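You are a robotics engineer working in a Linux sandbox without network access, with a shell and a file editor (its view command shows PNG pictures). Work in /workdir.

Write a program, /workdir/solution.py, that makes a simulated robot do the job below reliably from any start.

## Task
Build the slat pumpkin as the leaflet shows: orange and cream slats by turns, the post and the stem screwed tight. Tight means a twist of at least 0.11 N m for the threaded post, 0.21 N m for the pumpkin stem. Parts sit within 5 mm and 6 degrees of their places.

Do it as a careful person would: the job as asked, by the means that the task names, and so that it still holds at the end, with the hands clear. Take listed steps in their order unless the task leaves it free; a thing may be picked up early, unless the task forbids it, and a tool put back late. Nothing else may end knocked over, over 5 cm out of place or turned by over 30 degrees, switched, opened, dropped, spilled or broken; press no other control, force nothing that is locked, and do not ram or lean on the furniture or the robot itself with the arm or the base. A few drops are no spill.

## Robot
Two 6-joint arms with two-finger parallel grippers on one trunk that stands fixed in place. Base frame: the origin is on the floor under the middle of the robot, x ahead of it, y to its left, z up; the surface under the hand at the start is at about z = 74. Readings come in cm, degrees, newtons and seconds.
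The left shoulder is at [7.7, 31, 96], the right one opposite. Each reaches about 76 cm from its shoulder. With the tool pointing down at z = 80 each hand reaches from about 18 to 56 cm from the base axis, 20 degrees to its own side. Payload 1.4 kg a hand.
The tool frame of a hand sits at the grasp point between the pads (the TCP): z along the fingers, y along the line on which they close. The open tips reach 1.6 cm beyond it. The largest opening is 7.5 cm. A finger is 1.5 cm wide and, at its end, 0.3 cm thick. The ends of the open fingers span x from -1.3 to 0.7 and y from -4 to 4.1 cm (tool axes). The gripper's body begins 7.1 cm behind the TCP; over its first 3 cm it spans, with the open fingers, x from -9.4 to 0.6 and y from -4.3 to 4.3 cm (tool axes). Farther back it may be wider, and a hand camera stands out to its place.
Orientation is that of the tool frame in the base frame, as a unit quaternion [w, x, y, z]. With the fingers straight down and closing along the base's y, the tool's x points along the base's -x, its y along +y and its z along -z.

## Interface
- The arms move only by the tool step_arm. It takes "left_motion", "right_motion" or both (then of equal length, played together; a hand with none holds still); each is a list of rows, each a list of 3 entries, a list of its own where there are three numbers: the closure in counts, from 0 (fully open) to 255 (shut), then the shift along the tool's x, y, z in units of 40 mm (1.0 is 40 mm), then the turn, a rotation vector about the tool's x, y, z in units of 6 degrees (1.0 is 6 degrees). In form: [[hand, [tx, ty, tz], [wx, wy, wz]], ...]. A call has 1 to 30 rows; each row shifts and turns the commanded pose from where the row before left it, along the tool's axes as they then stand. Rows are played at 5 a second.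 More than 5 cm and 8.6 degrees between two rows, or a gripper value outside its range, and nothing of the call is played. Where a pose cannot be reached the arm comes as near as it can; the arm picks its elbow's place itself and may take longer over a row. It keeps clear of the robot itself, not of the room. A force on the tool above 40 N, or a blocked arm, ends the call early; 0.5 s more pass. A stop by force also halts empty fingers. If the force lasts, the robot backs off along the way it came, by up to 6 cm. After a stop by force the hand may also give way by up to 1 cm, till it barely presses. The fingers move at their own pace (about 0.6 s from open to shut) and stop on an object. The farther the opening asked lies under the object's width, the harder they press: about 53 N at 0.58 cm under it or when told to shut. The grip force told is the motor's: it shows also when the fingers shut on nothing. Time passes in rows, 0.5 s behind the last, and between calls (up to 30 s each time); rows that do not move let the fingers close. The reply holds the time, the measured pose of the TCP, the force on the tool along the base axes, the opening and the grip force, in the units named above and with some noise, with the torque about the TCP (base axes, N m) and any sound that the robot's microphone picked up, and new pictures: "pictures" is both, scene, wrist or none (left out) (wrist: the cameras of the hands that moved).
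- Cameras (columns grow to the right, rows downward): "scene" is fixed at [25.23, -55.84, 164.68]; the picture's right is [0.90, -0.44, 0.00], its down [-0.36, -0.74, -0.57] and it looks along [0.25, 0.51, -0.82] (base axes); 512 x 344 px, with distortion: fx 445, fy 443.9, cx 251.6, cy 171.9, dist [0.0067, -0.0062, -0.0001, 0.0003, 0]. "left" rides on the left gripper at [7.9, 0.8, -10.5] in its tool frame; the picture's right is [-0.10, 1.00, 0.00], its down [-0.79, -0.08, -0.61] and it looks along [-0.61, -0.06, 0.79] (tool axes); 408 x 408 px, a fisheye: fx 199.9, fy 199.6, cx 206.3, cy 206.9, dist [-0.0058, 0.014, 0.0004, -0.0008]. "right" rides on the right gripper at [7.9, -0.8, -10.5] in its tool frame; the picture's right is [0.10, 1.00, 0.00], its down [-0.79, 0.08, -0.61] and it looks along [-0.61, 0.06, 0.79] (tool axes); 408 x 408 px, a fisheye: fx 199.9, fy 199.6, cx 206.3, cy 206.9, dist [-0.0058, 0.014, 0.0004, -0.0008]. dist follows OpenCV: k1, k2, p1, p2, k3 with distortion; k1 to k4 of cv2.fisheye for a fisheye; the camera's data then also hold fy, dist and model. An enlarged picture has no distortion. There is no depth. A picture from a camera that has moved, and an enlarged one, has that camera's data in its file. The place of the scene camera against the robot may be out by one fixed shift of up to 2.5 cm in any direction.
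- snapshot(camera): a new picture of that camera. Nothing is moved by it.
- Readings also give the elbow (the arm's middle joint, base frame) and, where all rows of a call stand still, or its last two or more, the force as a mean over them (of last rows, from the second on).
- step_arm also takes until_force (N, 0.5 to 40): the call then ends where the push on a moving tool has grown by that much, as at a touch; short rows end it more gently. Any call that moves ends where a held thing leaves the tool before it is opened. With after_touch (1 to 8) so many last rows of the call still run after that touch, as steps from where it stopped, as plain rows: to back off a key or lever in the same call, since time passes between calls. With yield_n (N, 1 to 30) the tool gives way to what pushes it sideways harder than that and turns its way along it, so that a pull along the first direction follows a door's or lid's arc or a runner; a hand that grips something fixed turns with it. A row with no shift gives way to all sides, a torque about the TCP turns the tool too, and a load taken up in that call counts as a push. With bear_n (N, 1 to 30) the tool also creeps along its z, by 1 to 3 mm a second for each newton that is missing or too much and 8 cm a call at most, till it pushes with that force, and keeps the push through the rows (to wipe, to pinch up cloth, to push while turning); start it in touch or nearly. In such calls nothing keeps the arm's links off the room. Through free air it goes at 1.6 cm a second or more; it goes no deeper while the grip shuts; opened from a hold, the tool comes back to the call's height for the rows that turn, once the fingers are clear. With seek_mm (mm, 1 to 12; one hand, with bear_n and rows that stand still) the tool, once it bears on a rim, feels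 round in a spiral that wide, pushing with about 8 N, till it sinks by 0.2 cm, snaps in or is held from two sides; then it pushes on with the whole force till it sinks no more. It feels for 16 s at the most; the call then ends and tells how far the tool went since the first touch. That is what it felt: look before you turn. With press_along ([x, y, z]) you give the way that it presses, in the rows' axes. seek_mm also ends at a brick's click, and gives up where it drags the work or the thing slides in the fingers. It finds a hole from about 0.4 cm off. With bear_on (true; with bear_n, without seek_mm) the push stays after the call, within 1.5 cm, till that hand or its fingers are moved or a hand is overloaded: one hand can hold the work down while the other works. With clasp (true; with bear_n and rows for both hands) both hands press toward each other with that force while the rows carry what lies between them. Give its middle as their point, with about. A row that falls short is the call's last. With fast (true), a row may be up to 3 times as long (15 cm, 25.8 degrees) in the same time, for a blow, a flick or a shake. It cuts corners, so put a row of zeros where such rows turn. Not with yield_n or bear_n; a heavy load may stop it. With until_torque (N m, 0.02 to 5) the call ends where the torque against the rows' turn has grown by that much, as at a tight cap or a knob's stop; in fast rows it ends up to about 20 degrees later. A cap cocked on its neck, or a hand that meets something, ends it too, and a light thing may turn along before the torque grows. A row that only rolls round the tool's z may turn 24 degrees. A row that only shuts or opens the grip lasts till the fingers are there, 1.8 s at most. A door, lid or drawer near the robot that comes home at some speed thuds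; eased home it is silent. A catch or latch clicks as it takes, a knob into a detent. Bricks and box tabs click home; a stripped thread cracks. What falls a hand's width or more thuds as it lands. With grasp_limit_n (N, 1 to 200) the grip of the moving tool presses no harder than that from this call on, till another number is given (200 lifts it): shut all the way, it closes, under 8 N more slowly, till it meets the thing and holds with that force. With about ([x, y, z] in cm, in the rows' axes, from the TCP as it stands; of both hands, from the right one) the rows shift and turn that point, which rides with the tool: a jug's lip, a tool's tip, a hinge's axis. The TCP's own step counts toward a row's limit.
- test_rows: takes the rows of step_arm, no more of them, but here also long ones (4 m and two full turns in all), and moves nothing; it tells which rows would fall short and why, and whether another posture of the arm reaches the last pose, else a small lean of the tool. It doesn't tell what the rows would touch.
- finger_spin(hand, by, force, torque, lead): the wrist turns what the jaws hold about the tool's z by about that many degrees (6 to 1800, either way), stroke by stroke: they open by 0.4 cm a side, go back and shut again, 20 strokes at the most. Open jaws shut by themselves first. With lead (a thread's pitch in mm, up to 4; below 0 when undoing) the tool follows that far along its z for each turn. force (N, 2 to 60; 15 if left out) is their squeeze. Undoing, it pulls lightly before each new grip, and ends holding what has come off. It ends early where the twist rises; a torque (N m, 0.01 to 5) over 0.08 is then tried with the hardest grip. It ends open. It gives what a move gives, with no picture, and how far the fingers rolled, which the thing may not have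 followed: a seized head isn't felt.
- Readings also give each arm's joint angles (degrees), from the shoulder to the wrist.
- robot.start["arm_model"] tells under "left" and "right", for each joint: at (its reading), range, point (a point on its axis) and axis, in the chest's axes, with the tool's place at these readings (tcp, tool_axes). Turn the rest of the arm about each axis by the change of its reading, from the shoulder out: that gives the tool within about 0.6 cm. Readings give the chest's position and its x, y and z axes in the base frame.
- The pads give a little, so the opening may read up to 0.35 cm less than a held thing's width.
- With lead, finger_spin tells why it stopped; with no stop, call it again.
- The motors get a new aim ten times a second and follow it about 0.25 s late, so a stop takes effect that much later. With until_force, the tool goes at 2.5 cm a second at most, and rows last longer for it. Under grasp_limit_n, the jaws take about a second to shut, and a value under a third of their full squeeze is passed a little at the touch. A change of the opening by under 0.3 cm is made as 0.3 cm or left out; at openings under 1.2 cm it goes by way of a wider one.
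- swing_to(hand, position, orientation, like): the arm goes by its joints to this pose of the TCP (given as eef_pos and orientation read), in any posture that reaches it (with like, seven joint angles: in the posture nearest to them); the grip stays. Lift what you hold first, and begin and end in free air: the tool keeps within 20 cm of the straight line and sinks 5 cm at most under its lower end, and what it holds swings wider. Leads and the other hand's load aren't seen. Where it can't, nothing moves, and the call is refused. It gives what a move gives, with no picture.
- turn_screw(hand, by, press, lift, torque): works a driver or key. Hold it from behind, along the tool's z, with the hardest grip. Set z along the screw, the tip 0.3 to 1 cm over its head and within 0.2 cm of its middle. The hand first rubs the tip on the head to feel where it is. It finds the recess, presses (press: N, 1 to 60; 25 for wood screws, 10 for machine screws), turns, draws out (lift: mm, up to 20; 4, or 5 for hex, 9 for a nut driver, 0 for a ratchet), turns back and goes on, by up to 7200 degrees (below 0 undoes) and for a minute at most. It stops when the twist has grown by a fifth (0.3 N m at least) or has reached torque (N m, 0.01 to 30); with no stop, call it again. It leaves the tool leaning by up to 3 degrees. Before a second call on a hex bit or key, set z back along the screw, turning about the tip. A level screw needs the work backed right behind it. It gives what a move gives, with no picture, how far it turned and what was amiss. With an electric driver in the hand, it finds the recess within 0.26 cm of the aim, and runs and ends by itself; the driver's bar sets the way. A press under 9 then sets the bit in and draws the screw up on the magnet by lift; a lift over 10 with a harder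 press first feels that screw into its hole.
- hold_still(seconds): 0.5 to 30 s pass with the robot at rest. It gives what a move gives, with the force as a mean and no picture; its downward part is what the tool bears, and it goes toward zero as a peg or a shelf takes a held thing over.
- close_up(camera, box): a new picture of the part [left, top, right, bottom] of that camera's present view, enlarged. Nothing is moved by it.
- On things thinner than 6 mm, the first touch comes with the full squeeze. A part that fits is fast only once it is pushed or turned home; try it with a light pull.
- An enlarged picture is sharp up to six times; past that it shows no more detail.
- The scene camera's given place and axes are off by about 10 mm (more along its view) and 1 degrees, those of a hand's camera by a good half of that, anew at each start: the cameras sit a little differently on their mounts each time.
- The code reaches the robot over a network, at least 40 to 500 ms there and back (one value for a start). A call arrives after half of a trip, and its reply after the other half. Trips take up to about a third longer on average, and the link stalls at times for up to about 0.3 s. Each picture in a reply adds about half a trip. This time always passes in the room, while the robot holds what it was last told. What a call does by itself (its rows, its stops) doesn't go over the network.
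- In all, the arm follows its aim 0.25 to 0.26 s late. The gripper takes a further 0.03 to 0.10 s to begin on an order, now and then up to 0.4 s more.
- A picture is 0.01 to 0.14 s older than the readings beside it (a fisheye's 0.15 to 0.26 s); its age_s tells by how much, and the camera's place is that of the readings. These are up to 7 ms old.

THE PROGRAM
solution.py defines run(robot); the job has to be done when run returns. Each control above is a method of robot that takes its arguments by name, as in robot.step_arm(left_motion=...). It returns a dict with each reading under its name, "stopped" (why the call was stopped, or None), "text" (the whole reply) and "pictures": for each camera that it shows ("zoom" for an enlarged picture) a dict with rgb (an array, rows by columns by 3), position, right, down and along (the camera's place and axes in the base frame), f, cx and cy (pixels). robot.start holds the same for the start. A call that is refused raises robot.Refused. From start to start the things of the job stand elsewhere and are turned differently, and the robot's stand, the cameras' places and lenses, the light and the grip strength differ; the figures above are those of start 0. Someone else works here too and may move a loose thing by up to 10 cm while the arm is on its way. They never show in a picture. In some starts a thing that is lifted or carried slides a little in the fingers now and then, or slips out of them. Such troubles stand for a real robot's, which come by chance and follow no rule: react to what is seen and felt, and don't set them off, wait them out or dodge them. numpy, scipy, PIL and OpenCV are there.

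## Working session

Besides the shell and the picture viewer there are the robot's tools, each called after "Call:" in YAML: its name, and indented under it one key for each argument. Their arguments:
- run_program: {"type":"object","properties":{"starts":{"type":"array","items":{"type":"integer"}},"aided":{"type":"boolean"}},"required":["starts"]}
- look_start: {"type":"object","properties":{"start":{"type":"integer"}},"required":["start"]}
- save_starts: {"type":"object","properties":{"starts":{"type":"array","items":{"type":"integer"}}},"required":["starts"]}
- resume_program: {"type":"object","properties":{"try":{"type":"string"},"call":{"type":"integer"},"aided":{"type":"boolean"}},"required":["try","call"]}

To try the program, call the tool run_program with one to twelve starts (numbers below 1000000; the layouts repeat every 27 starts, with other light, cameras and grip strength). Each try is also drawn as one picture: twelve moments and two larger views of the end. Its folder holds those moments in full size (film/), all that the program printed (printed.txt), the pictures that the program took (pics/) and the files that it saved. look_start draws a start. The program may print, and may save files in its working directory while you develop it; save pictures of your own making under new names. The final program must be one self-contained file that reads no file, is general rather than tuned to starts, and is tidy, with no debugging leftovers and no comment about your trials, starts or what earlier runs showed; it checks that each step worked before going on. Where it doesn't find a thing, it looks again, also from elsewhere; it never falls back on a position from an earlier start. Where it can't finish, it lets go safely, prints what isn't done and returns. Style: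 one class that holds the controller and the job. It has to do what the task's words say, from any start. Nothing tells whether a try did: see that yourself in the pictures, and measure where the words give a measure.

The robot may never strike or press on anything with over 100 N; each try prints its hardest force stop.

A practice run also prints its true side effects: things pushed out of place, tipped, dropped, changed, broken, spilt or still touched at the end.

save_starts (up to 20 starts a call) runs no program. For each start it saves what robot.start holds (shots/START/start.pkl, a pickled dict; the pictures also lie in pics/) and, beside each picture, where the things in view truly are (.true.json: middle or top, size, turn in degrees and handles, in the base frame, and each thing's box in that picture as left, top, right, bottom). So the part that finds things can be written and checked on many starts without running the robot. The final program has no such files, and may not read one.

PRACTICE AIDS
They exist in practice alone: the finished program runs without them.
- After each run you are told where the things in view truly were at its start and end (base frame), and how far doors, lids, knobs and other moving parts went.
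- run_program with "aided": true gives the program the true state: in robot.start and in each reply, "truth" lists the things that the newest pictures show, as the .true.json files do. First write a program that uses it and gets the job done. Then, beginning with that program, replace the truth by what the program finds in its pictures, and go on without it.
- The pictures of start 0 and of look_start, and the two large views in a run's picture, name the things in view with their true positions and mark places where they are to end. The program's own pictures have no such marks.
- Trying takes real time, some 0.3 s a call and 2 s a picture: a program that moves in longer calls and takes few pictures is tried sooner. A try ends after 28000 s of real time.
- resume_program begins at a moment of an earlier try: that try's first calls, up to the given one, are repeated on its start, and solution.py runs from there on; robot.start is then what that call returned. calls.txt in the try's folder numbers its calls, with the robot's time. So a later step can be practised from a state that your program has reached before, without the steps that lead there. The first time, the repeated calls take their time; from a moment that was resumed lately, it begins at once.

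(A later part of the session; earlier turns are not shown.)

```bash
cd /workdir/dev; cat b_core.py
```

```text
class PumpkinBuilder:
    """The controller of both arms, and the job."""

    def __init__(self, robot):
        self.robot = robot
        self.reading = robot.start
        self.left, self.right = self.make_arm('left', 1), self.make_arm('right', -1)
        self.disc = None        # the disc's pose, at the middle of its top
        self.disc_stays = []    # x, y and yaw of each place where the disc has been seen at rest
        self.sightings = []
        self.busy = None        # the arm that is not parked
        self.post_set = self.cap_set = False
        self.load = None        # the edges of what the busy hand holds, in the tool's frame
        self.racked = []        # the slats that wait in the racks
        self.filled = {}        # the colour of the slat in each filled slot

    # ---- The arms ----

    def make_arm(self, name, side):
        start = self.robot.start
        model, chest = start['arm_model'][name], np.array(start['chest position'], float)
        axes = np.array(model['axis'], float)[JOINTS]
        rest_pose = frame(chest + model['tcp'], Rotation.from_matrix(np.array(model['tool_axes']).T).as_matrix())
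        lens = make_view(start['pictures'][name])
        mount = frame(np.array(CAMERA_PLACE) * [1, side, 1], rest_pose[:3, :3].T @ lens.pose[:3, :3])
        arm = SimpleNamespace(
            name=name, side=side, rest=np.array(model['at'], float)[JOINTS], rest_pose=rest_pose,
            axes=axes / np.linalg.norm(axes, axis=1, keepdims=True), points=chest + np.array(model['point'])[JOINTS],
            limits=np.array(model['range'], float)[JOINTS].T, lens=lens, drawn_mount=mount, mount=mount,
            offsets=np.zeros(6), foot=np.zeros(3), errors=np.zeros(15), finger_sights=[], way=np.zeros(6), closure=0)
        arm.motors = arm.rest.copy()
        arm.aim = arm.rest.copy()
        arm.ahead = angles_for(arm, tool_pose([37, 30 * side, 88], 0, 0), [0, 25, 85, 55, 90, 0])
        return arm

    def call(self, control, **arguments):
        reply = getattr(self.robot, control)(**arguments)
        if 'left_eef_pos' in reply:
            self.reading = reply
            for arm in (self.left, self.right):
                arm.motors = self.read_motors(arm)
        return reply

    def read_motors(self, arm):
        """The motor angles, refined by the finer reading of the tool's pose."""
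        angles = np.array(self.reading[arm.name + '_joint angles'], float)[JOINTS]
        w, x, y, z = self.reading[arm.name + '_orientation']
        read = frame(self.reading[arm.name + '_eef_pos'], Rotation.from_quat([x, y, z, w]).as_matrix())
        pose, jacobian = tool_at(arm, angles, True)
        weights = np.array([1, 1, 1, 0.2, 0.2, 0.2]) / 0.015
        system = np.vstack([jacobian * weights[:, None], np.eye(6) / 0.04])
        return angles + np.linalg.lstsq(system, np.r_[gap(pose, read) * weights, np.zeros(6)], rcond=None)[0]

    def width(self, arm):
        return self.reading[arm.name + '_width']

    def bent(self, arm):
        """The links' angles but for the joints' constant offsets."""
        return arm.motors + droop(arm, arm.motors) - SLACK * arm.way

    def hand(self, arm):
        """Where the tool truly is."""
        return shifted(tool_at(arm, self.bent(arm) + arm.offsets), arm.foot)

    def motors_for(self, arm, pose, margin=1.5):
        """The motor angles that truly bring the tool to this pose, or None."""
        swing = heading(pose[:3, 3] - arm.points[0])
        roll = wrap(heading(pose[:3, :3] @ [-1, 0, 1]) - swing)
        links = angles_for(arm, shifted(pose, -arm.foot), [-arm.side * swing, 25, 85, 55, 90, arm.side * roll])
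        if links is None:
            return None
        motors = links - droop(arm, links) - arm.offsets
        room = min((np.minimum(motors, links) - arm.limits[0]).min(), (arm.limits[1] - np.maximum(motors, links)).min(),
                   WRIST_FOLD - links[3] - abs(links[4] - 90), motors[2] / 12)
        return motors if room > margin else None

    def within_reach(self, arm, pose, pivot=None, margin=2.0):
        """The pose itself or, leaning away from the shoulder about the pivot, the nearest one in reach."""
        pivot = pose[:3, 3] if pivot is None else pivot
        axis = np.cross(outward(heading(pose[:3, 3] - arm.points[0])), UP)
        for lean in range(0, 61, 2):
            leaning = turned(pose, axis * lean, pivot)
            if self.motors_for(arm, leaning, margin) is not None:
                return leaning
        raise RuntimeError(f'the {arm.name} arm does not reach {np.round(pose[:3, 3], 1)}')

    def drawn_in(self, arm, pose):
        """The pose itself or the nearest one in reach on the way to the shoulder."""
        for distance in range(25):
            nearer = shifted(pose, -distance * outward(self.facing(arm, pose[:3, 3])))
            if self.motors_for(arm, nearer, 2.5) is not None:
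                return nearer
        return self.within_reach(arm, pose)

    def least_pitch(self, arm, pose_at, pitches):
        """The first of these pitches for which the arm reaches with ease; for a steep one, barely."""
        for pitch in pitches:
            if self.motors_for(arm, pose_at(pitch), 3.5 if pitch < 42 else 2.2) is not None:
                return pitch
        return None

    def play(self, arm, aims, rest=0, **options):
        """Sends the arm's aim through these motor angles, a row for each."""
        poses = [tool_at(arm, aim) for aim in [arm.aim] + list(aims)]
        rows = []
        for here, there in zip(poses, poses[1:]):
            step = inverse(here) @ there
            rows.append([arm.closure, (step[:3, 3] / 4).tolist(), (turn_vector(step) / 6).tolist()])
        rows += [[arm.closure, [0, 0, 0], [0, 0, 0]]] * rest
        for first in range(0, len(rows), 30):
            before = arm.motors
            reply = self.call('step_arm', **{arm.name + '_motion': rows[first:first + 30]}, **options)
            if reply['stopped'] or 'out of reach' in reply['text']:
                moved = np.abs(arm.motors - before) > 0.15
                arm.way = np.where(moved, np.sign(arm.motors - before), arm.way)
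                arm.aim = arm.motors.copy()
                return reply
        if len(aims):
            arm.aim = np.array(aims[-1])
        return reply

    def follow(self, arm, goals, pace=2.5, rest=1, lead=0.0, **options):
        """Takes the motors through these angles, aiming ahead of each by its friction and by lead."""
        aims, here, last_aim = [], arm.motors, arm.aim
        for goal in goals:
            change = gap(tool_at(arm, here), tool_at(arm, goal))
            count = int(np.ceil(max(length(change[:3]) / pace, length(change[3:]) / 6.0,
                                    np.abs(goal - here).max() / 7.0, 1e-3)))
            moving = np.abs(goal - here) > 0.04
            arm.way = np.where(moving, np.sign(goal - here), arm.way)
            for k in range(1, count + 1):
                aim = here + (goal - here) * k / count + arm.way * FRICTION + lead
                change = gap(tool_at(arm, last_aim), tool_at(arm, aim))
                parts = int(np.ceil(max(length(change[:3]) / 4.5, length(change[3:]) / 8.0, 1e-3)))
                aims += [last_aim + (aim - last_aim) * n / parts for n in range(1, parts + 1)]
                last_aim = aim
            here = goal
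        return self.play(arm, aims, rest, **options)

    def need_motors(self, arm, pose):
        motors = self.motors_for(arm, pose)
        if motors is None:
            raise RuntimeError(f'the {arm.name} arm does not reach {np.round(pose[:3, 3], 1)}')
        return motors

    def swing(self, arm, *poses, **options):
        """Goes through these poses by the joints."""
        return self.follow(arm, [self.need_motors(arm, pose) for pose in poses], **options)

    def glide(self, arm, *poses, pace=1.5, start=None, **options):
        """Goes through these poses on straight lines, leaning where the arm's reach asks for it."""
        here, path = self.hand(arm) if start is None else start, []
        for pose in poses:
            change = gap(here, pose)
            count = int(np.ceil(max(length(change[:3]) / pace, length(change[3:]) / 5.5, 1e-3)))
            for k in range(1, count + 1):
                part = change * k / count
                path.append(self.within_reach(arm, frame(here[:3, 3] + part[:3], turn(part[3:]) @ here[:3, :3])))
            here = pose
        return self.swing(arm, *path, pace=1.2 * pace, **options)

    def land(self, arm, high, low, pace=0.3):
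        """Goes by way of one pose to another, making up for what the tool was off at the first."""
        self.glide(arm, high, pace=1.0)
        self.reckon_aim(arm, 1.0)
        self.glide(arm, low, pace=pace)

    @staticmethod
    def reckon_aim(arm, share):
        """After a move through free air, corrects the aim on record by how far the motors trail it."""
        arm.aim = arm.aim + share * (arm.motors + arm.way * FRICTION - arm.aim)

    def peck(self, arm, pose, rise, sink):
        """Lifts the tool over this pose and lowers it straight down past it."""
        top = shifted(pose, rise * UP)
        self.glide(arm, top, pace=0.7, rest=0)
        self.glide(arm, shifted(pose, -sink * UP), start=top, pace=0.3)

    def lift(self, arm, height, pace=1.2):
        self.glide(arm, shifted(self.hand(arm), height * UP), pace=pace, rest=0)

    def travel(self, arm, pose):
        """Goes to this pose over all that stands on the table; the other hand gets out of the way first."""
        if self.busy not in (None, arm):
            self.park(self.busy)
        self.busy = arm
        here, pose = self.hand(arm), self.drawn_in(arm, pose)
        high = HIGH if self.load is None else max(HIGH, CLEAR + self.hang(here))
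        start, end = (self.drawn_in(arm, shifted(low, max(0, high - low[2, 3]) * UP)) for low in (here, pose))
        if here[2, 3] < high - 1.5:
            self.glide(arm, start, pace=2.5, rest=0)
        if pose[2, 3] < high - 1.5:
            self.swing(arm, end, pace=3.5, rest=0)
            self.glide(arm, pose, start=end, pace=2.5, rest=2)
        else:
            self.swing(arm, pose, pace=3.5, rest=2)
        self.reckon_aim(arm, 0.5)

    def hang(self, hand):
        """How far the load hangs below the TCP."""
        return -(self.load[:, 0] @ hand[2, :3]).min()

    def park(self, arm):
        self.travel(arm, self.park_pose(arm))
        self.busy = None

    def push_lead(self, arm, point, force):
        """How far the aim has to lead the motors for this point of the tool to push with this force."""
        pose, jacobian = tool_at(arm, arm.motors, True)
        motion = np.degrees(jacobian[:3]).T + np.cross(jacobian[3:].T, pose[:3, :3] @ point)
        return motion @ force / 100 / STIFFNESS

    def ease(self, arm, aim, rows=3, **options):
        """Brings the aim evenly to these motor angles."""
        return self.play(arm, [arm.aim + (aim - arm.aim) * (k + 1) / rows for k in range(rows)], rest=1, **options)

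    def set_fingers(self, arm, width):
        """Opens to this width, or shuts (0). Gives the width reached."""
        arm.closure = closure_for(width)
        self.play(arm, [], rest=1)
        self.play(arm, [], rest=2)
        return self.width(arm)

    # ---- The cameras and their calibration ----

    def camera(self, arm):
        return self.hand(arm) @ arm.mount

    def close_up(self, arm, points, border=10):
        """An enlarged picture, from this hand, of the part that shows these points."""
        arm.lens.pose = self.camera(arm)
        pixels = project(arm.lens, points)
        size = np.array(arm.lens.rgb.shape[1::-1])
        low = np.clip(pixels.min(0) - border, 0, size - 40)
        high = np.clip(pixels.max(0) + border, low + 40, size)
        reply = self.call('close_up', camera=arm.name, box=[int(v) for v in (*low, *high)])
        view = make_view(reply['pictures']['zoom'], self.camera(arm))
        hand, half = self.hand(arm), self.width(arm) / 2
        for side in (1, -1):
            cover(view, carry(hand, [[x, side * (half + y), z] for x, y, z in FINGER_HULL]))
        cover(view, carry(hand, [[x, y, -6.5] for x in (-9, 1) for y in (-5, 5)]))
        return view

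    def sight_fingers(self, arm):
        """Notes where the open fingers' ends show in the hand's camera."""
        view = make_view(self.call('close_up', camera=arm.name, box=[136, 160, 276, 300])['pictures']['zoom'])
        ends = finger_ends(view)
        if ends is None:
            return False
        flat = (ends - view.centre) / view.focal
        sight = self.width(arm), flat
        if np.abs(self.finger_misses(arm.drawn_mount, *sight)).max() > 1.8:
            return False
        arm.finger_sights.append(sight)
        return True

    @staticmethod
    def finger_misses(mount, width, flat):
        x, beyond, z = FINGER_END
        local = carry(inverse(mount), [[x, side * (width / 2 + beyond), z] for side in (-1, 1)])
        return ((local[:, :2] / local[:, 2:] - flat) * local[:, 2:]).ravel()

    def sight_disc(self, arm, doubt=2.5):
        """Measures the disc's pose by its slots, as this hand's camera sees it. None if it is not there."""
        middle = self.disc[:3, 3]
        view = self.close_up(arm, circle(middle, 5.5 + doubt), 4)
        score, pose = find_slots(view, middle, doubt + 1.0)
        if score < 0.2:
            return None
        pose, share, doubts = fit_outline(view, slot_edges(range(10)), pose, [3, 3, 3, 8, 8, 8],
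                                          (0.45, 0.3, 0.2, 0.12, 0.12), dark=True)
        if share < 0.45:
            return None
        self.sightings.append(SimpleNamespace(
            arm=arm, angles=self.bent(arm), seen=inverse(view.pose) @ pose, stay=len(self.disc_stays) - 1,
            noise=np.hypot(0.4 * doubts, [0.05, 0.05, 0.08, 0.13, 0.13, 0.08])))
        return pose

    def disc_moved(self, pose):
        """Begins a new stay of the disc, at about this pose."""
        self.disc = pose
        self.disc_stays.append(np.r_[pose[:2, 3], heading(pose[:3, 0])])

    @staticmethod
    def apply_errors(arm, errors):
        """The tool's reading is nearly true straight ahead; the arm's foot makes up for the offsets there."""
        arm.errors, arm.offsets, arm.mount = errors, errors[:6], nudged(arm.drawn_mount, errors[6:12])
        arm.foot = errors[12:] + tool_at(arm, arm.ahead)[:3, 3] - tool_at(arm, arm.ahead + arm.offsets)[:3, 3]

    @staticmethod
    def sighted_pose(sighting):
        arm = sighting.arm
        return shifted(tool_at(arm, sighting.angles + arm.offsets), arm.foot) @ arm.mount @ sighting.seen

    def calibrate(self):
        """Fits joint offsets, camera mounts and the disc's places to all that has been sighted."""
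        arms = (self.left, self.right)
        usual = np.tile([0.6, 0.8, 1.0, 3.0, 1.5, 2.5, 0.5, 0.5, 0.9, 0.7, 0.7, 0.7, 0.3, 0.3, 0.2], 2)
        stays = np.array(self.disc_stays).reshape(-1, 3)
        for index, sighting in {s.stay: s for s in self.sightings}.items():
            stays[index, 2] += wrap(heading(self.sighted_pose(sighting)[:3, 0]) - stays[index, 2], 36)

        def misses(values):
            parts = [values[:30] / usual, (values[30:] - stays.ravel()) / 30]
            for arm, errors in zip(arms, values[:30].reshape(2, 15)):
                self.apply_errors(arm, errors)
                parts += [self.finger_misses(arm.mount, *sight) / 0.015 for sight in arm.finger_sights]
            for sighting in self.sightings:
                x, y, yaw = values[30 + 3 * sighting.stay:][:3]
                seen = self.sighted_pose(sighting)
                parts.append(np.r_[seen[:3, 3] - [x, y, DISC_TOP], np.degrees(seen[:2, 2]),
                                   wrap(heading(seen[:3, 0]) - yaw, 36)] / sighting.noise)
            return np.concatenate(parts)

        values = np.r_[self.left.errors, self.right.errors, stays.ravel()]
        weights = np.ones(len(misses(values)))
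        for _ in range(3):
            values = least_squares(lambda v: misses(v) * weights, values, method='lm', max_nfev=4 * len(values)).x
            weights = (1 + (misses(values) / 3) ** 2) ** -0.5
        self.disc_stays = list(values[30:].reshape(-1, 3))
        if self.disc_stays:
            x, y, yaw = self.disc_stays[-1]
            self.disc = upright([x, y, DISC_TOP], yaw)
        return misses(values)

    # ---- Places for the hands ----

    def park_pose(self, arm):
        return tool_pose([26, 38 * arm.side, 99], 0, 15)

    def viewing_pose(self, arm, place, yaw, pitch, height, dip=22.0):
        """A pose at this height from which the camera sees the place clear of the fingers."""
        pose = tool_pose([0, 0, height], yaw, pitch)
        eye = carry(pose, CAMERA_PLACE)
        slope = np.tan(np.radians(pitch + 37.6 - dip))
        spot = eye + (eye[2] - place[2]) * slope * outward(yaw)
        return shifted(pose, (place - spot) * [1, 1, 0])

    def facing(self, arm, place):
        return heading(place - arm.points[0])
```

```bash
cd /workdir/dev; cat c_disc.py d_parts.py
```

```text
    # ---- Step 1: the disc ----

    def ready_hands(self):
        """Parks both hands, after a look at their fingers against the bare table."""
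        for arm in (self.left, self.right):
            for x, y, yaw in ((25, 25, -50), (28, 22, -20), (26, 18, -70)):
                self.travel(arm, tool_pose([x, y * arm.side, 88], yaw * arm.side, 0))
                if self.sight_fingers(arm):
                    break
        self.calibrate()

    def find_disc(self):
        """Searches the table for the disc and measures its place. Gives the hand that is nearer to it."""
        for x, y, yaw in ((49, -1, 0), (49, 1, 0), (36, 10, 0), (36, -10, 0), (60, 8, -20), (60, -8, 20)):
            arm, middle = self.left if y > 0 else self.right, np.array([x, y, DISC_TOP])
            self.travel(arm, self.viewing_pose(arm, middle, yaw, 15, 103))
            score, pose = find_slots(self.close_up(arm, circle(middle, 21), 0), middle, 15, step=0.16)
            if score < 0.15 or pose[0, 3] > TABLE_END - DISC_RADIUS:
                continue
            self.disc_moved(pose)
            arm = self.left if pose[1, 3] > 0 else self.right
            for pitch, height, doubt in ((25, 99, 6), (30, 90, 3)):
                place = self.disc[:3, 3]
                self.travel(arm, self.viewing_pose(arm, place, self.facing(arm, place), pitch, height))
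                if self.sight_disc(arm, doubt) is None:
                    break
                self.calibrate()
            else:
                return arm
        raise RuntimeError('the disc was not found')

    def drag_disc(self, arm):
        """Takes the disc by its stud and slides it to the work spot. Gives whether it got hold of it."""
        stud, yaw = self.disc[:3, 3] + 0.2 * UP, self.facing(arm, self.disc[:3, 3])

        def grip(pitch, up=0.0):
            end = stud + 0.25 * outward(yaw) + up * UP
            return tool_pose(end - tool_pose([0, 0, 0], yaw, pitch)[:3, :3] @ FINGER_END * 1, yaw, pitch)

        pitch = self.least_pitch(arm, lambda pitch: grip(pitch, 4), range(16, 56, 2))
        if pitch is None:
            raise RuntimeError('the disc is out of reach')
        arm.closure = closure_for(3.2)
        self.glide(arm, grip(pitch, 5), rest=0)
        self.land(arm, grip(pitch, 2), grip(pitch), pace=0.5)
        gripped = 0.35 < self.set_fingers(arm, 0) < 1.2
        if gripped:
            hand, start = self.hand(arm), self.disc
            goal = upright(WORK_SPOT, heading(start[:3, 0]) + wrap(WORK_YAW - heading(start[:3, 0]), 36))
            straight = np.clip(start[0, 3] - 42, 0, 6)
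            self.glide(arm, shifted(hand, [-straight, 0, 0]), goal @ inverse(start) @ hand, pace=1.0, rest=3)
            self.disc_moved(upright([*(self.hand(arm) @ inverse(hand) @ start)[:2, 3], DISC_TOP], WORK_YAW))
        self.set_fingers(arm, 3.2)
        self.lift(arm, 4)
        arm.closure = closure_for(7.5)
        return gripped

    def sight_disc_all_round(self, arm):
        """Sights the disc from postures like those in which the hand will work. Gives whether it is there."""
        facing = self.facing(arm, WORK_SPOT)
        views = ((-45, 20, 97), (0, 30, 88), (-50, 10, 90), (-100, 12, 93), (10, 5, 87), (60, 15, 89), (100, 12, 92))
        for index, (swerve, pitch, height) in enumerate(views):
            pose = self.viewing_pose(arm, self.disc[:3, 3], facing + swerve * arm.side, pitch, height)
            if index:
                self.swing(arm, self.within_reach(arm, pose), rest=2, pace=3.5)
                self.sight_disc(arm, 2.0)
                continue
            self.travel(arm, pose)
            if self.sight_disc(arm, 6.0) is None:
                return False
            self.calibrate()
        return length(self.disc[:3, 3] - WORK_SPOT) < 2.5

    def place_disc(self):
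        """Slides the disc to the work spot and calibrates both arms on it."""
        self.ready_hands()
        for _ in range(5):
            arm = self.find_disc()
            other = self.left if arm is self.right else self.right
            if self.drag_disc(arm) and self.sight_disc_all_round(arm) and self.sight_disc_all_round(other):
                self.calibrate()
                return
        raise RuntimeError('the disc did not come to the work spot')

    def sight_slots(self, view, doubt, yaw_doubt=9):
        """Measures the disc's pose by its empty slots and its rim. None if it is not near its last place."""
        for slot in self.filled:
            cover(view, carry(self.slot_pose(slot), SLAT_EDGES[:, 0]))
        if self.post_set:
            cover(view, carry(self.disc, POST_EDGES[:, 0]))
        slots = slot_edges([slot for slot in range(10) if slot not in self.filled])
        edges = np.vstack([slots, DISC_EDGES])
        poses = poses_about(self.disc, doubt, doubt, yaw_doubt)
        guess = poses[outline_scores(view, edges, poses, 0.12).argmax()]
        guess = fit_outline(view, edges, guess, [1, 1, 0.2, 0.4, 0.4, 5], (0.25, 0.15))[0]
        pose, share, _ = fit_outline(view, slots, guess, [0.3, 0.3, 0.1, 0.3, 0.3, 1], (0.15, 0.1), dark=True)
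        if share < 0.5:
            return None
        yaw = heading(pose[:3, 0])
        self.disc = upright([*pose[:2, 3], DISC_TOP], yaw if self.filled else WORK_YAW + wrap(yaw - WORK_YAW, 36))
        return pose @ upright([0, 0, 0], heading(self.disc[:3, 0]) - yaw)

    def sight_top(self, view, doubt, yaw_doubt=9):
        """Measures the disc's pose by the top of the pumpkin. None if it is not near its last place."""
        edges = np.vstack([moved_edges(CAP_SEAT, CAP_EDGES), STUD_EDGES[STUD_EDGES[:, 0, 2] > 14.2]] if self.cap_set
                          else [SHOULDER_EDGES, STUD_EDGES])
        poses = poses_about(self.disc, doubt, doubt, yaw_doubt)
        guess = poses[outline_scores(view, edges, poses, 0.12).argmax()]
        pose, share, _ = fit_outline(view, edges, guess, [0.5, 0.5, 0.2, 0.4, 0.4, 3], (0.25, 0.15, 0.1),
                                     pivot=(0, 0, POST_LENGTH))
        if share < 0.4:
            return None
        self.disc = upright([*carry(pose, [0, 0, POST_LENGTH])[:2], DISC_TOP], heading(pose[:3, 0]))
        return pose

    def sight_work(self, view, doubt, yaw_doubt=9):
        """Measures the disc's pose by what shows best at this stage."""
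        pose = (self.sight_top if len(self.filled) == 10 else self.sight_slots)(view, doubt, yaw_doubt)
        if pose is None:
            raise RuntimeError('disc lost')
        return pose

    def work_points(self):
        """Points round what shows the disc's pose best at this stage."""
        if len(self.filled) == 10:
            return circle(self.disc[:3, 3] + 12.5 * UP, 7.5)
        return circle(self.disc[:3, 3], DISC_RADIUS + 1)

    # ---- Fetching the loose parts ----

    def sight_part(self, arm, part, pose, doubt):
        """Measures a standing part near this pose, from where the hand is. None if it is not there."""
        corners = carry(pose, part.shown[::5, 0])
        view = self.close_up(arm, np.vstack([corners + doubt * outward(yaw) for yaw in range(0, 360, 90)]), 4)
        return locate(view, part, pose[:3, 3], doubt)

    def find(self, part, places):
        """Searches the table round these places, and confirms what it finds by a nearer look."""
        for x, y in places:
            arm, middle = self.left if y > 0 else self.right, np.array([x, y, TABLE + part.grip / 2])
            self.travel(arm, self.viewing_pose(arm, middle, self.facing(arm, middle), 25, 103))
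            view = self.close_up(arm, np.vstack([circle(middle + z * UP, 17) for z in (-3, 6)]), 0)
            pose = locate(view, part, middle, 14)
            if pose is not None:
                pose = self.sight_part(arm, part, pose, 2.0)
            if pose is not None:
                return pose
        raise RuntimeError(f'the {part.name} was not found')

    def plan_grip(self, part, pose, steepest):
        """The hand, yaw and pitch that suit a standing part best, or None."""
        place, plans = carry(pose, [0, 0, part.grip + 2]), []
        for arm in (self.left, self.right):
            for swerve in range(-80, 81, 5) if part is CAP else [0]:
                yaw = self.facing(arm, place) + swerve
                askew = abs(wrap(yaw - heading(pose[:3, 0]), 180)) if part is CAP else 0
                pitches = range(16, steepest + 1, 2) if askew <= 26 else []
                pitch = self.least_pitch(arm, lambda pitch: tool_pose(place, yaw, pitch), pitches)
                if pitch is not None:
                    plans.append((pitch + 0.3 * askew + 0.05 * abs(swerve), arm, yaw, pitch))
        return min(plans, key=lambda plan: plan[0])[1:] if plans else None

    def grip_part(self, part, pose, arm, yaw, pitch):
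        """Shuts the fingers on a standing part. Gives its pose in the tool's frame, or None."""
        def grip(up=0.0):
            return tool_pose(carry(pose, [0, 0, part.grip + up]), yaw, pitch)

        arm.closure = closure_for(7.5)
        self.travel(arm, shifted(grip(5.5), -3 * outward(yaw)))
        pose = self.sight_part(arm, part, pose, 2.0)
        if pose is None:
            return None
        arm.closure = closure_for(part.opening)
        self.glide(arm, grip(4.8), pace=1.2, rest=0)
        self.land(arm, grip(2.5), grip(), pace=0.6)
        if abs(self.set_fingers(arm, 0) - part.width) > 0.45:
            self.set_fingers(arm, part.opening)
            self.lift(arm, 5)
            return None
        held = inverse(self.hand(arm)) @ upright(pose[:3, 3], heading(pose[:3, 0]) if part is CAP else yaw)
        return shifted(held, [0, -carry(held, [0, 0, part.grip])[1], 0])

    def pull_cap(self, pose):
        """Draws the cap nearer with two fingertips on its top."""
        arm = self.left if pose[1, 3] > 0 else self.right
        yaw = self.facing(arm, pose[:3, 3])

        def touch(pitch, up):
            end = carry(pose, [0, 0, CAP_HEIGHT + up]) - 0.6 * outward(yaw)
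            return tool_pose(end - tool_pose([0, 0, 0], yaw, pitch)[:3, :3] @ FINGER_END, yaw, pitch)

        pitch = self.least_pitch(arm, lambda pitch: touch(pitch, 2), range(20, 56, 2))
        if pitch is None:
            raise RuntimeError('the cap is out of reach')
        arm.closure = closure_for(2.0)
        self.travel(arm, shifted(touch(pitch, 5), -3 * outward(yaw)))
        pose = self.sight_part(arm, CAP, pose, 2.0)
        if pose is not None:
            self.land(arm, touch(pitch, 1.5), touch(pitch, -0.7))
            self.glide(arm, shifted(touch(pitch, -0.7), -6 * outward(yaw)), start=touch(pitch, -0.7), pace=0.6)
            self.lift(arm, 4)

    def fetch(self, part, places):
        """Finds a part and lifts it. Gives the hand and the part's pose in the tool's frame."""
        for _ in range(7):
            pose = self.find(part, places)
            places = [pose[:2, 3], *places]
            plan = self.plan_grip(part, pose, 40 if part is CAP else 56)
            if plan is None and part is CAP:
                self.pull_cap(pose)
                continue
            if plan is None:
                raise RuntimeError(f'the {part.name} is out of reach')
            arm, held = plan[0], self.grip_part(part, pose, *plan)
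            if held is not None:
                self.lift(arm, 3.5, pace=0.7)
                if self.holds(arm):
                    self.load = moved_edges(held, part.edges)
                    return arm, held
        raise RuntimeError(f'the {part.name} could not be picked up')

    def holds(self, arm):
        return self.width(arm) > 0.25

    def release(self, arm, opening):
        """Stops pushing, then opens the fingers."""
        self.ease(arm, arm.motors, 2)
        self.set_fingers(arm, opening)
        self.load = None

    def sight_held(self, view, arm, part, held):
        """Measures how the part lies in the fingers."""
        hand, pivot = self.hand(arm), carry(held, [0, 0, part.grip])
        marks = np.arange(-0.9, 0.91, 0.15)
        slides = np.array([(x, z, lean) for x in marks for z in marks for lean in np.arange(-9, 9.1, 1.5)])
        poses = np.array([hand @ shifted(turned(held, [0, lean, 0], pivot), [x, 0, z]) for x, z, lean in slides])
        guess = poses[(outline_scores(view, part.edges, poses, 0.1) - np.abs(slides) @ [0.02, 0.02, 0.009]).argmax()]
        if part is CAP:
            poses = poses_about(guess, 0.2, 0.2, 12, yaw_step=2)
            guess = poses[outline_scores(view, part.edges, poses, 0.1).argmax()]
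        pose, share, _ = fit_outline(view, part.edges, guess, [0.3, 0.3, 0.3, 1, 1, 4], (0.25, 0.15, 0.1, 0.08),
                                     pivot=(0, 0, part.grip))
        return inverse(hand) @ pose if share > 0.4 else held

    # ---- Steps 2, 5 and 6: the parts that go on a stud ----

    def sight_mating(self, arm, part, held):
        """Measures the held part and the free stud in one picture.

        Gives the part's pose in the tool's frame, and the place of its foot when it just touches the stud.
        """
        if not self.holds(arm):
            raise RuntimeError(f'the {part.name} slipped out')
        view = self.close_up(arm, np.vstack([self.work_points(), carry(self.hand(arm) @ held, part.edges[:, 0])]), 6)
        held = self.sight_held(view, arm, part, held)
        cover(view, carry(self.hand(arm) @ held, part.edges[:, 0]))
        return held, carry(self.sight_work(view, 1.6), [0, 0, (STUD_TIP if self.post_set else LOWER_STUD) - part.mouth])

    def set_on_stud(self, arm, part, held, yaw):
        """Pecks at the free stud with the held part, turned to this yaw, till it is seen to have sunk onto it.

        Gives the part's pose in the tool's frame.
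        """
        height = STUD_TIP if self.post_set else LOWER_STUD
        self.glide(arm, upright(carry(self.disc, [0, 0, height + 1.5]), yaw) @ inverse(held), rest=2)
        self.reckon_aim(arm, 0.5)
        (held, seat), bias = self.sight_mating(arm, part, held), np.zeros(3)
        for distance, way in 2 * PECKS:
            aimed = seat + distance * outward(way)
            self.peck(arm, upright(aimed + bias, yaw) @ inverse(held), 1.3, 0.8)
            bias += 0.8 * (aimed - carry(self.hand(arm) @ held, [0, 0, 0])) * [1, 1, 0]
            held, seat = self.sight_mating(arm, part, held)
            miss = carry(self.hand(arm) @ held, [0, 0, 0]) - seat
            if miss[2] < -0.4 and length(miss[:2]) < 0.45:
                return held
            if miss[2] < -0.2:
                self.lift(arm, 0.6 - miss[2], pace=0.5)
        raise RuntimeError(f'the {part.name} did not go onto its stud')

    def start_thread(self, arm, part, held):
        """Sets the held part on its stud and turns it on far enough to stand by itself."""
        facing = self.facing(arm, self.disc[:3, 3])
        height = STUD_TIP if self.post_set else LOWER_STUD
        over = upright(carry(self.disc, [0, 0, height + 3]), facing + 55) @ inverse(held)
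        if part is POST:
            self.glide(arm, over, pace=2.0, rest=0)
        else:
            self.travel(arm, over)
        held = self.set_on_stud(arm, part, held, facing + 55)
        foot = carry(self.hand(arm) @ held, [0, 0, 0]) - 0.5 * UP
        self.glide(arm, *[upright(foot, facing + yaw) @ inverse(held) for yaw in range(50, -66, -5)])
        self.release(arm, part.opening)
        self.lift(arm, 5.5)

    def twist(self, arm, height, span, press):
        """Takes the part on the disc's axis at this height and turns it clockwise, pressing it down.

        The disc is kept at the work spot meanwhile. Gives the twists felt on the way, in N m.
        """
        place = carry(self.disc, [0, 0, height])
        start = self.facing(arm, place) + 90
        self.glide(arm, tool_pose(place, start - 90, 0), tool_pose(place, start - 12, 0), rest=0)
        self.land(arm, tool_pose(place, start - 8, 0), tool_pose(place, start, 0))
        self.set_fingers(arm, 0)
        if not self.holds(arm):
            raise RuntimeError('nothing to turn')
        held = inverse(self.hand(arm)) @ upright(place, start)
        pull = (WORK_SPOT - place) * [1, 1, 0]
        pull *= span / 180 / max(1.0, length(pull))
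        poses = [upright(place - press * UP + pull * part, start - span * part) @ inverse(held)
                 for part in np.linspace(0, 1, 1 + int(np.ceil(span / 60)))]
        self.glide(arm, poses[0])
        twists = []
        for here, there in zip(poses, poses[1:]):
            self.glide(arm, there, start=here)
            twists.append(self.reading[arm.name + '_moment'][2])
        self.disc = upright([*carry(self.hand(arm) @ held, [0, 0, 0])[:2], DISC_TOP], heading(self.disc[:3, 0]))
        return twists

    def screw_tight(self, arm, part, height, wanted):
        """Turns the part on, stroke by stroke, till it takes the disc along with this twist."""
        facing = self.facing(arm, self.disc[:3, 3])
        opening, press = part.width + 2.0, 0.6
        arm.closure = closure_for(opening)
        self.glide(arm, tool_pose(carry(self.disc, [0, 0, height + 5.5]), facing - 30, 0), rest=2)
        for stroke in range(18):
            view = self.close_up(arm, self.work_points(), 2)
            if part is STEM:
                cover(view, carry(self.disc, STEM_EDGES[:, 0] + 14.2 * UP))
            self.sight_work(view, 1.2, 90 if part is STEM else 18)
            if stroke == 0:
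                self.glide(arm, tool_pose(carry(self.disc, [0, 0, height + 3]), facing - 30, 0),
                           tool_pose(carry(self.disc, [0, 0, height]), facing - 30, 0), pace=0.8, rest=0)
            twists = self.twist(arm, height, 180, press)
            self.release(arm, opening)
            if min(twists[-2:]) > wanted:
                return
            if twists[-1] > 0.13:
                press = min(press + 1.0, 3.6)
        raise RuntimeError(f'the {part.name} did not get tight')

    def fit_post(self):
        """Step 2: screws the post onto the disc's stud, and turns the disc so that all slots can be reached."""
        self.survey_racks()
        inner = min((slat.pose for slat in self.racked if slat.arm is self.left), key=lambda pose: pose[1, 3])
        arm, held = self.fetch(POST, [(62, inner[1, 3] + 3), (62, inner[1, 3] - 10), (66, inner[1, 3] + 14)])
        hand = self.hand(arm)
        foot = carry(hand @ held, [0, 0, 0])
        lane = inner[1, 3] - 7
        way = [(foot[0], foot[1]), (min(foot[0], inner[0, 3] + 14), lane + 1), (inner[0, 3] - 3, lane - 1)]
        self.glide(arm, *[shifted(hand, [x, y, 81.5] - foot) for x, y in way], rest=0)
        self.start_thread(arm, POST, held)
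        self.post_set = True
        self.screw_tight(arm, POST, 12.6, 0.2)
        for _ in range(3):
            self.sight_work(self.close_up(arm, self.work_points(), 2), 1.4, 18)
            askew = heading(self.disc[:3, 0]) - WORK_YAW
            if abs(askew) < 4:
                break
            self.twist(arm, 12.6, askew % 36 + 1.5, 0.6)
            self.release(arm, POST.width + 2.0)
        self.lift(arm, 6)

    def fit_cap(self):
        """Step 5: sets the leaf cap over the slats' horns, with its leaves in line with two slats."""
        arm, held = self.fetch(CAP, [(62, -22), (62, -3), (56, -36), (62, 16), (46, -20), (46, 2)])
        hand = self.hand(arm)
        yaw = self.facing(arm, self.disc[:3, 3]) + heading((hand @ held)[:3, 0]) - heading(hand[:3, 2] - hand[:3, 0])
        yaw += wrap(heading(self.disc[:3, 0]) - yaw, 36)
        self.travel(arm, upright(carry(self.disc, [0, 0, STUD_TIP + 3]), yaw) @ inverse(held))
        held = self.set_on_stud(arm, CAP, held, yaw)
        yaw += wrap(heading(self.disc[:3, 0]) - yaw, 36)
        foot = carry(self.hand(arm) @ held, [0, 0, 0])
        self.glide(arm, upright([*foot[:2], DISC_TOP + CAP_SEAT[2, 3] - 1.0], yaw) @ inverse(held), pace=0.3)
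        self.release(arm, 6.8)
        self.lift(arm, 4.5)
        self.disc, self.cap_set = upright(self.disc[:3, 3], yaw), True
        self.glide(arm, self.viewing_pose(arm, carry(self.disc, [0, 0, 14]), self.facing(arm, foot), 20, 99), rest=2)
        pose = self.sight_work(self.close_up(arm, self.work_points(), 4), 1.4)
        if pose[2, 3] > DISC_TOP + 0.45:
            raise RuntimeError('the cap does not sit')

    def fit_stem(self):
        """Step 6: screws the stem onto the post."""
        arm, held = self.fetch(STEM, [(61, 9), (62, -8), (62, 26), (46, 8), (62, -26), (46, -12)])
        self.start_thread(arm, STEM, held)
        self.screw_tight(arm, STEM, 14.2 + 3.7, 0.33)
        self.lift(arm, 4.5)
```

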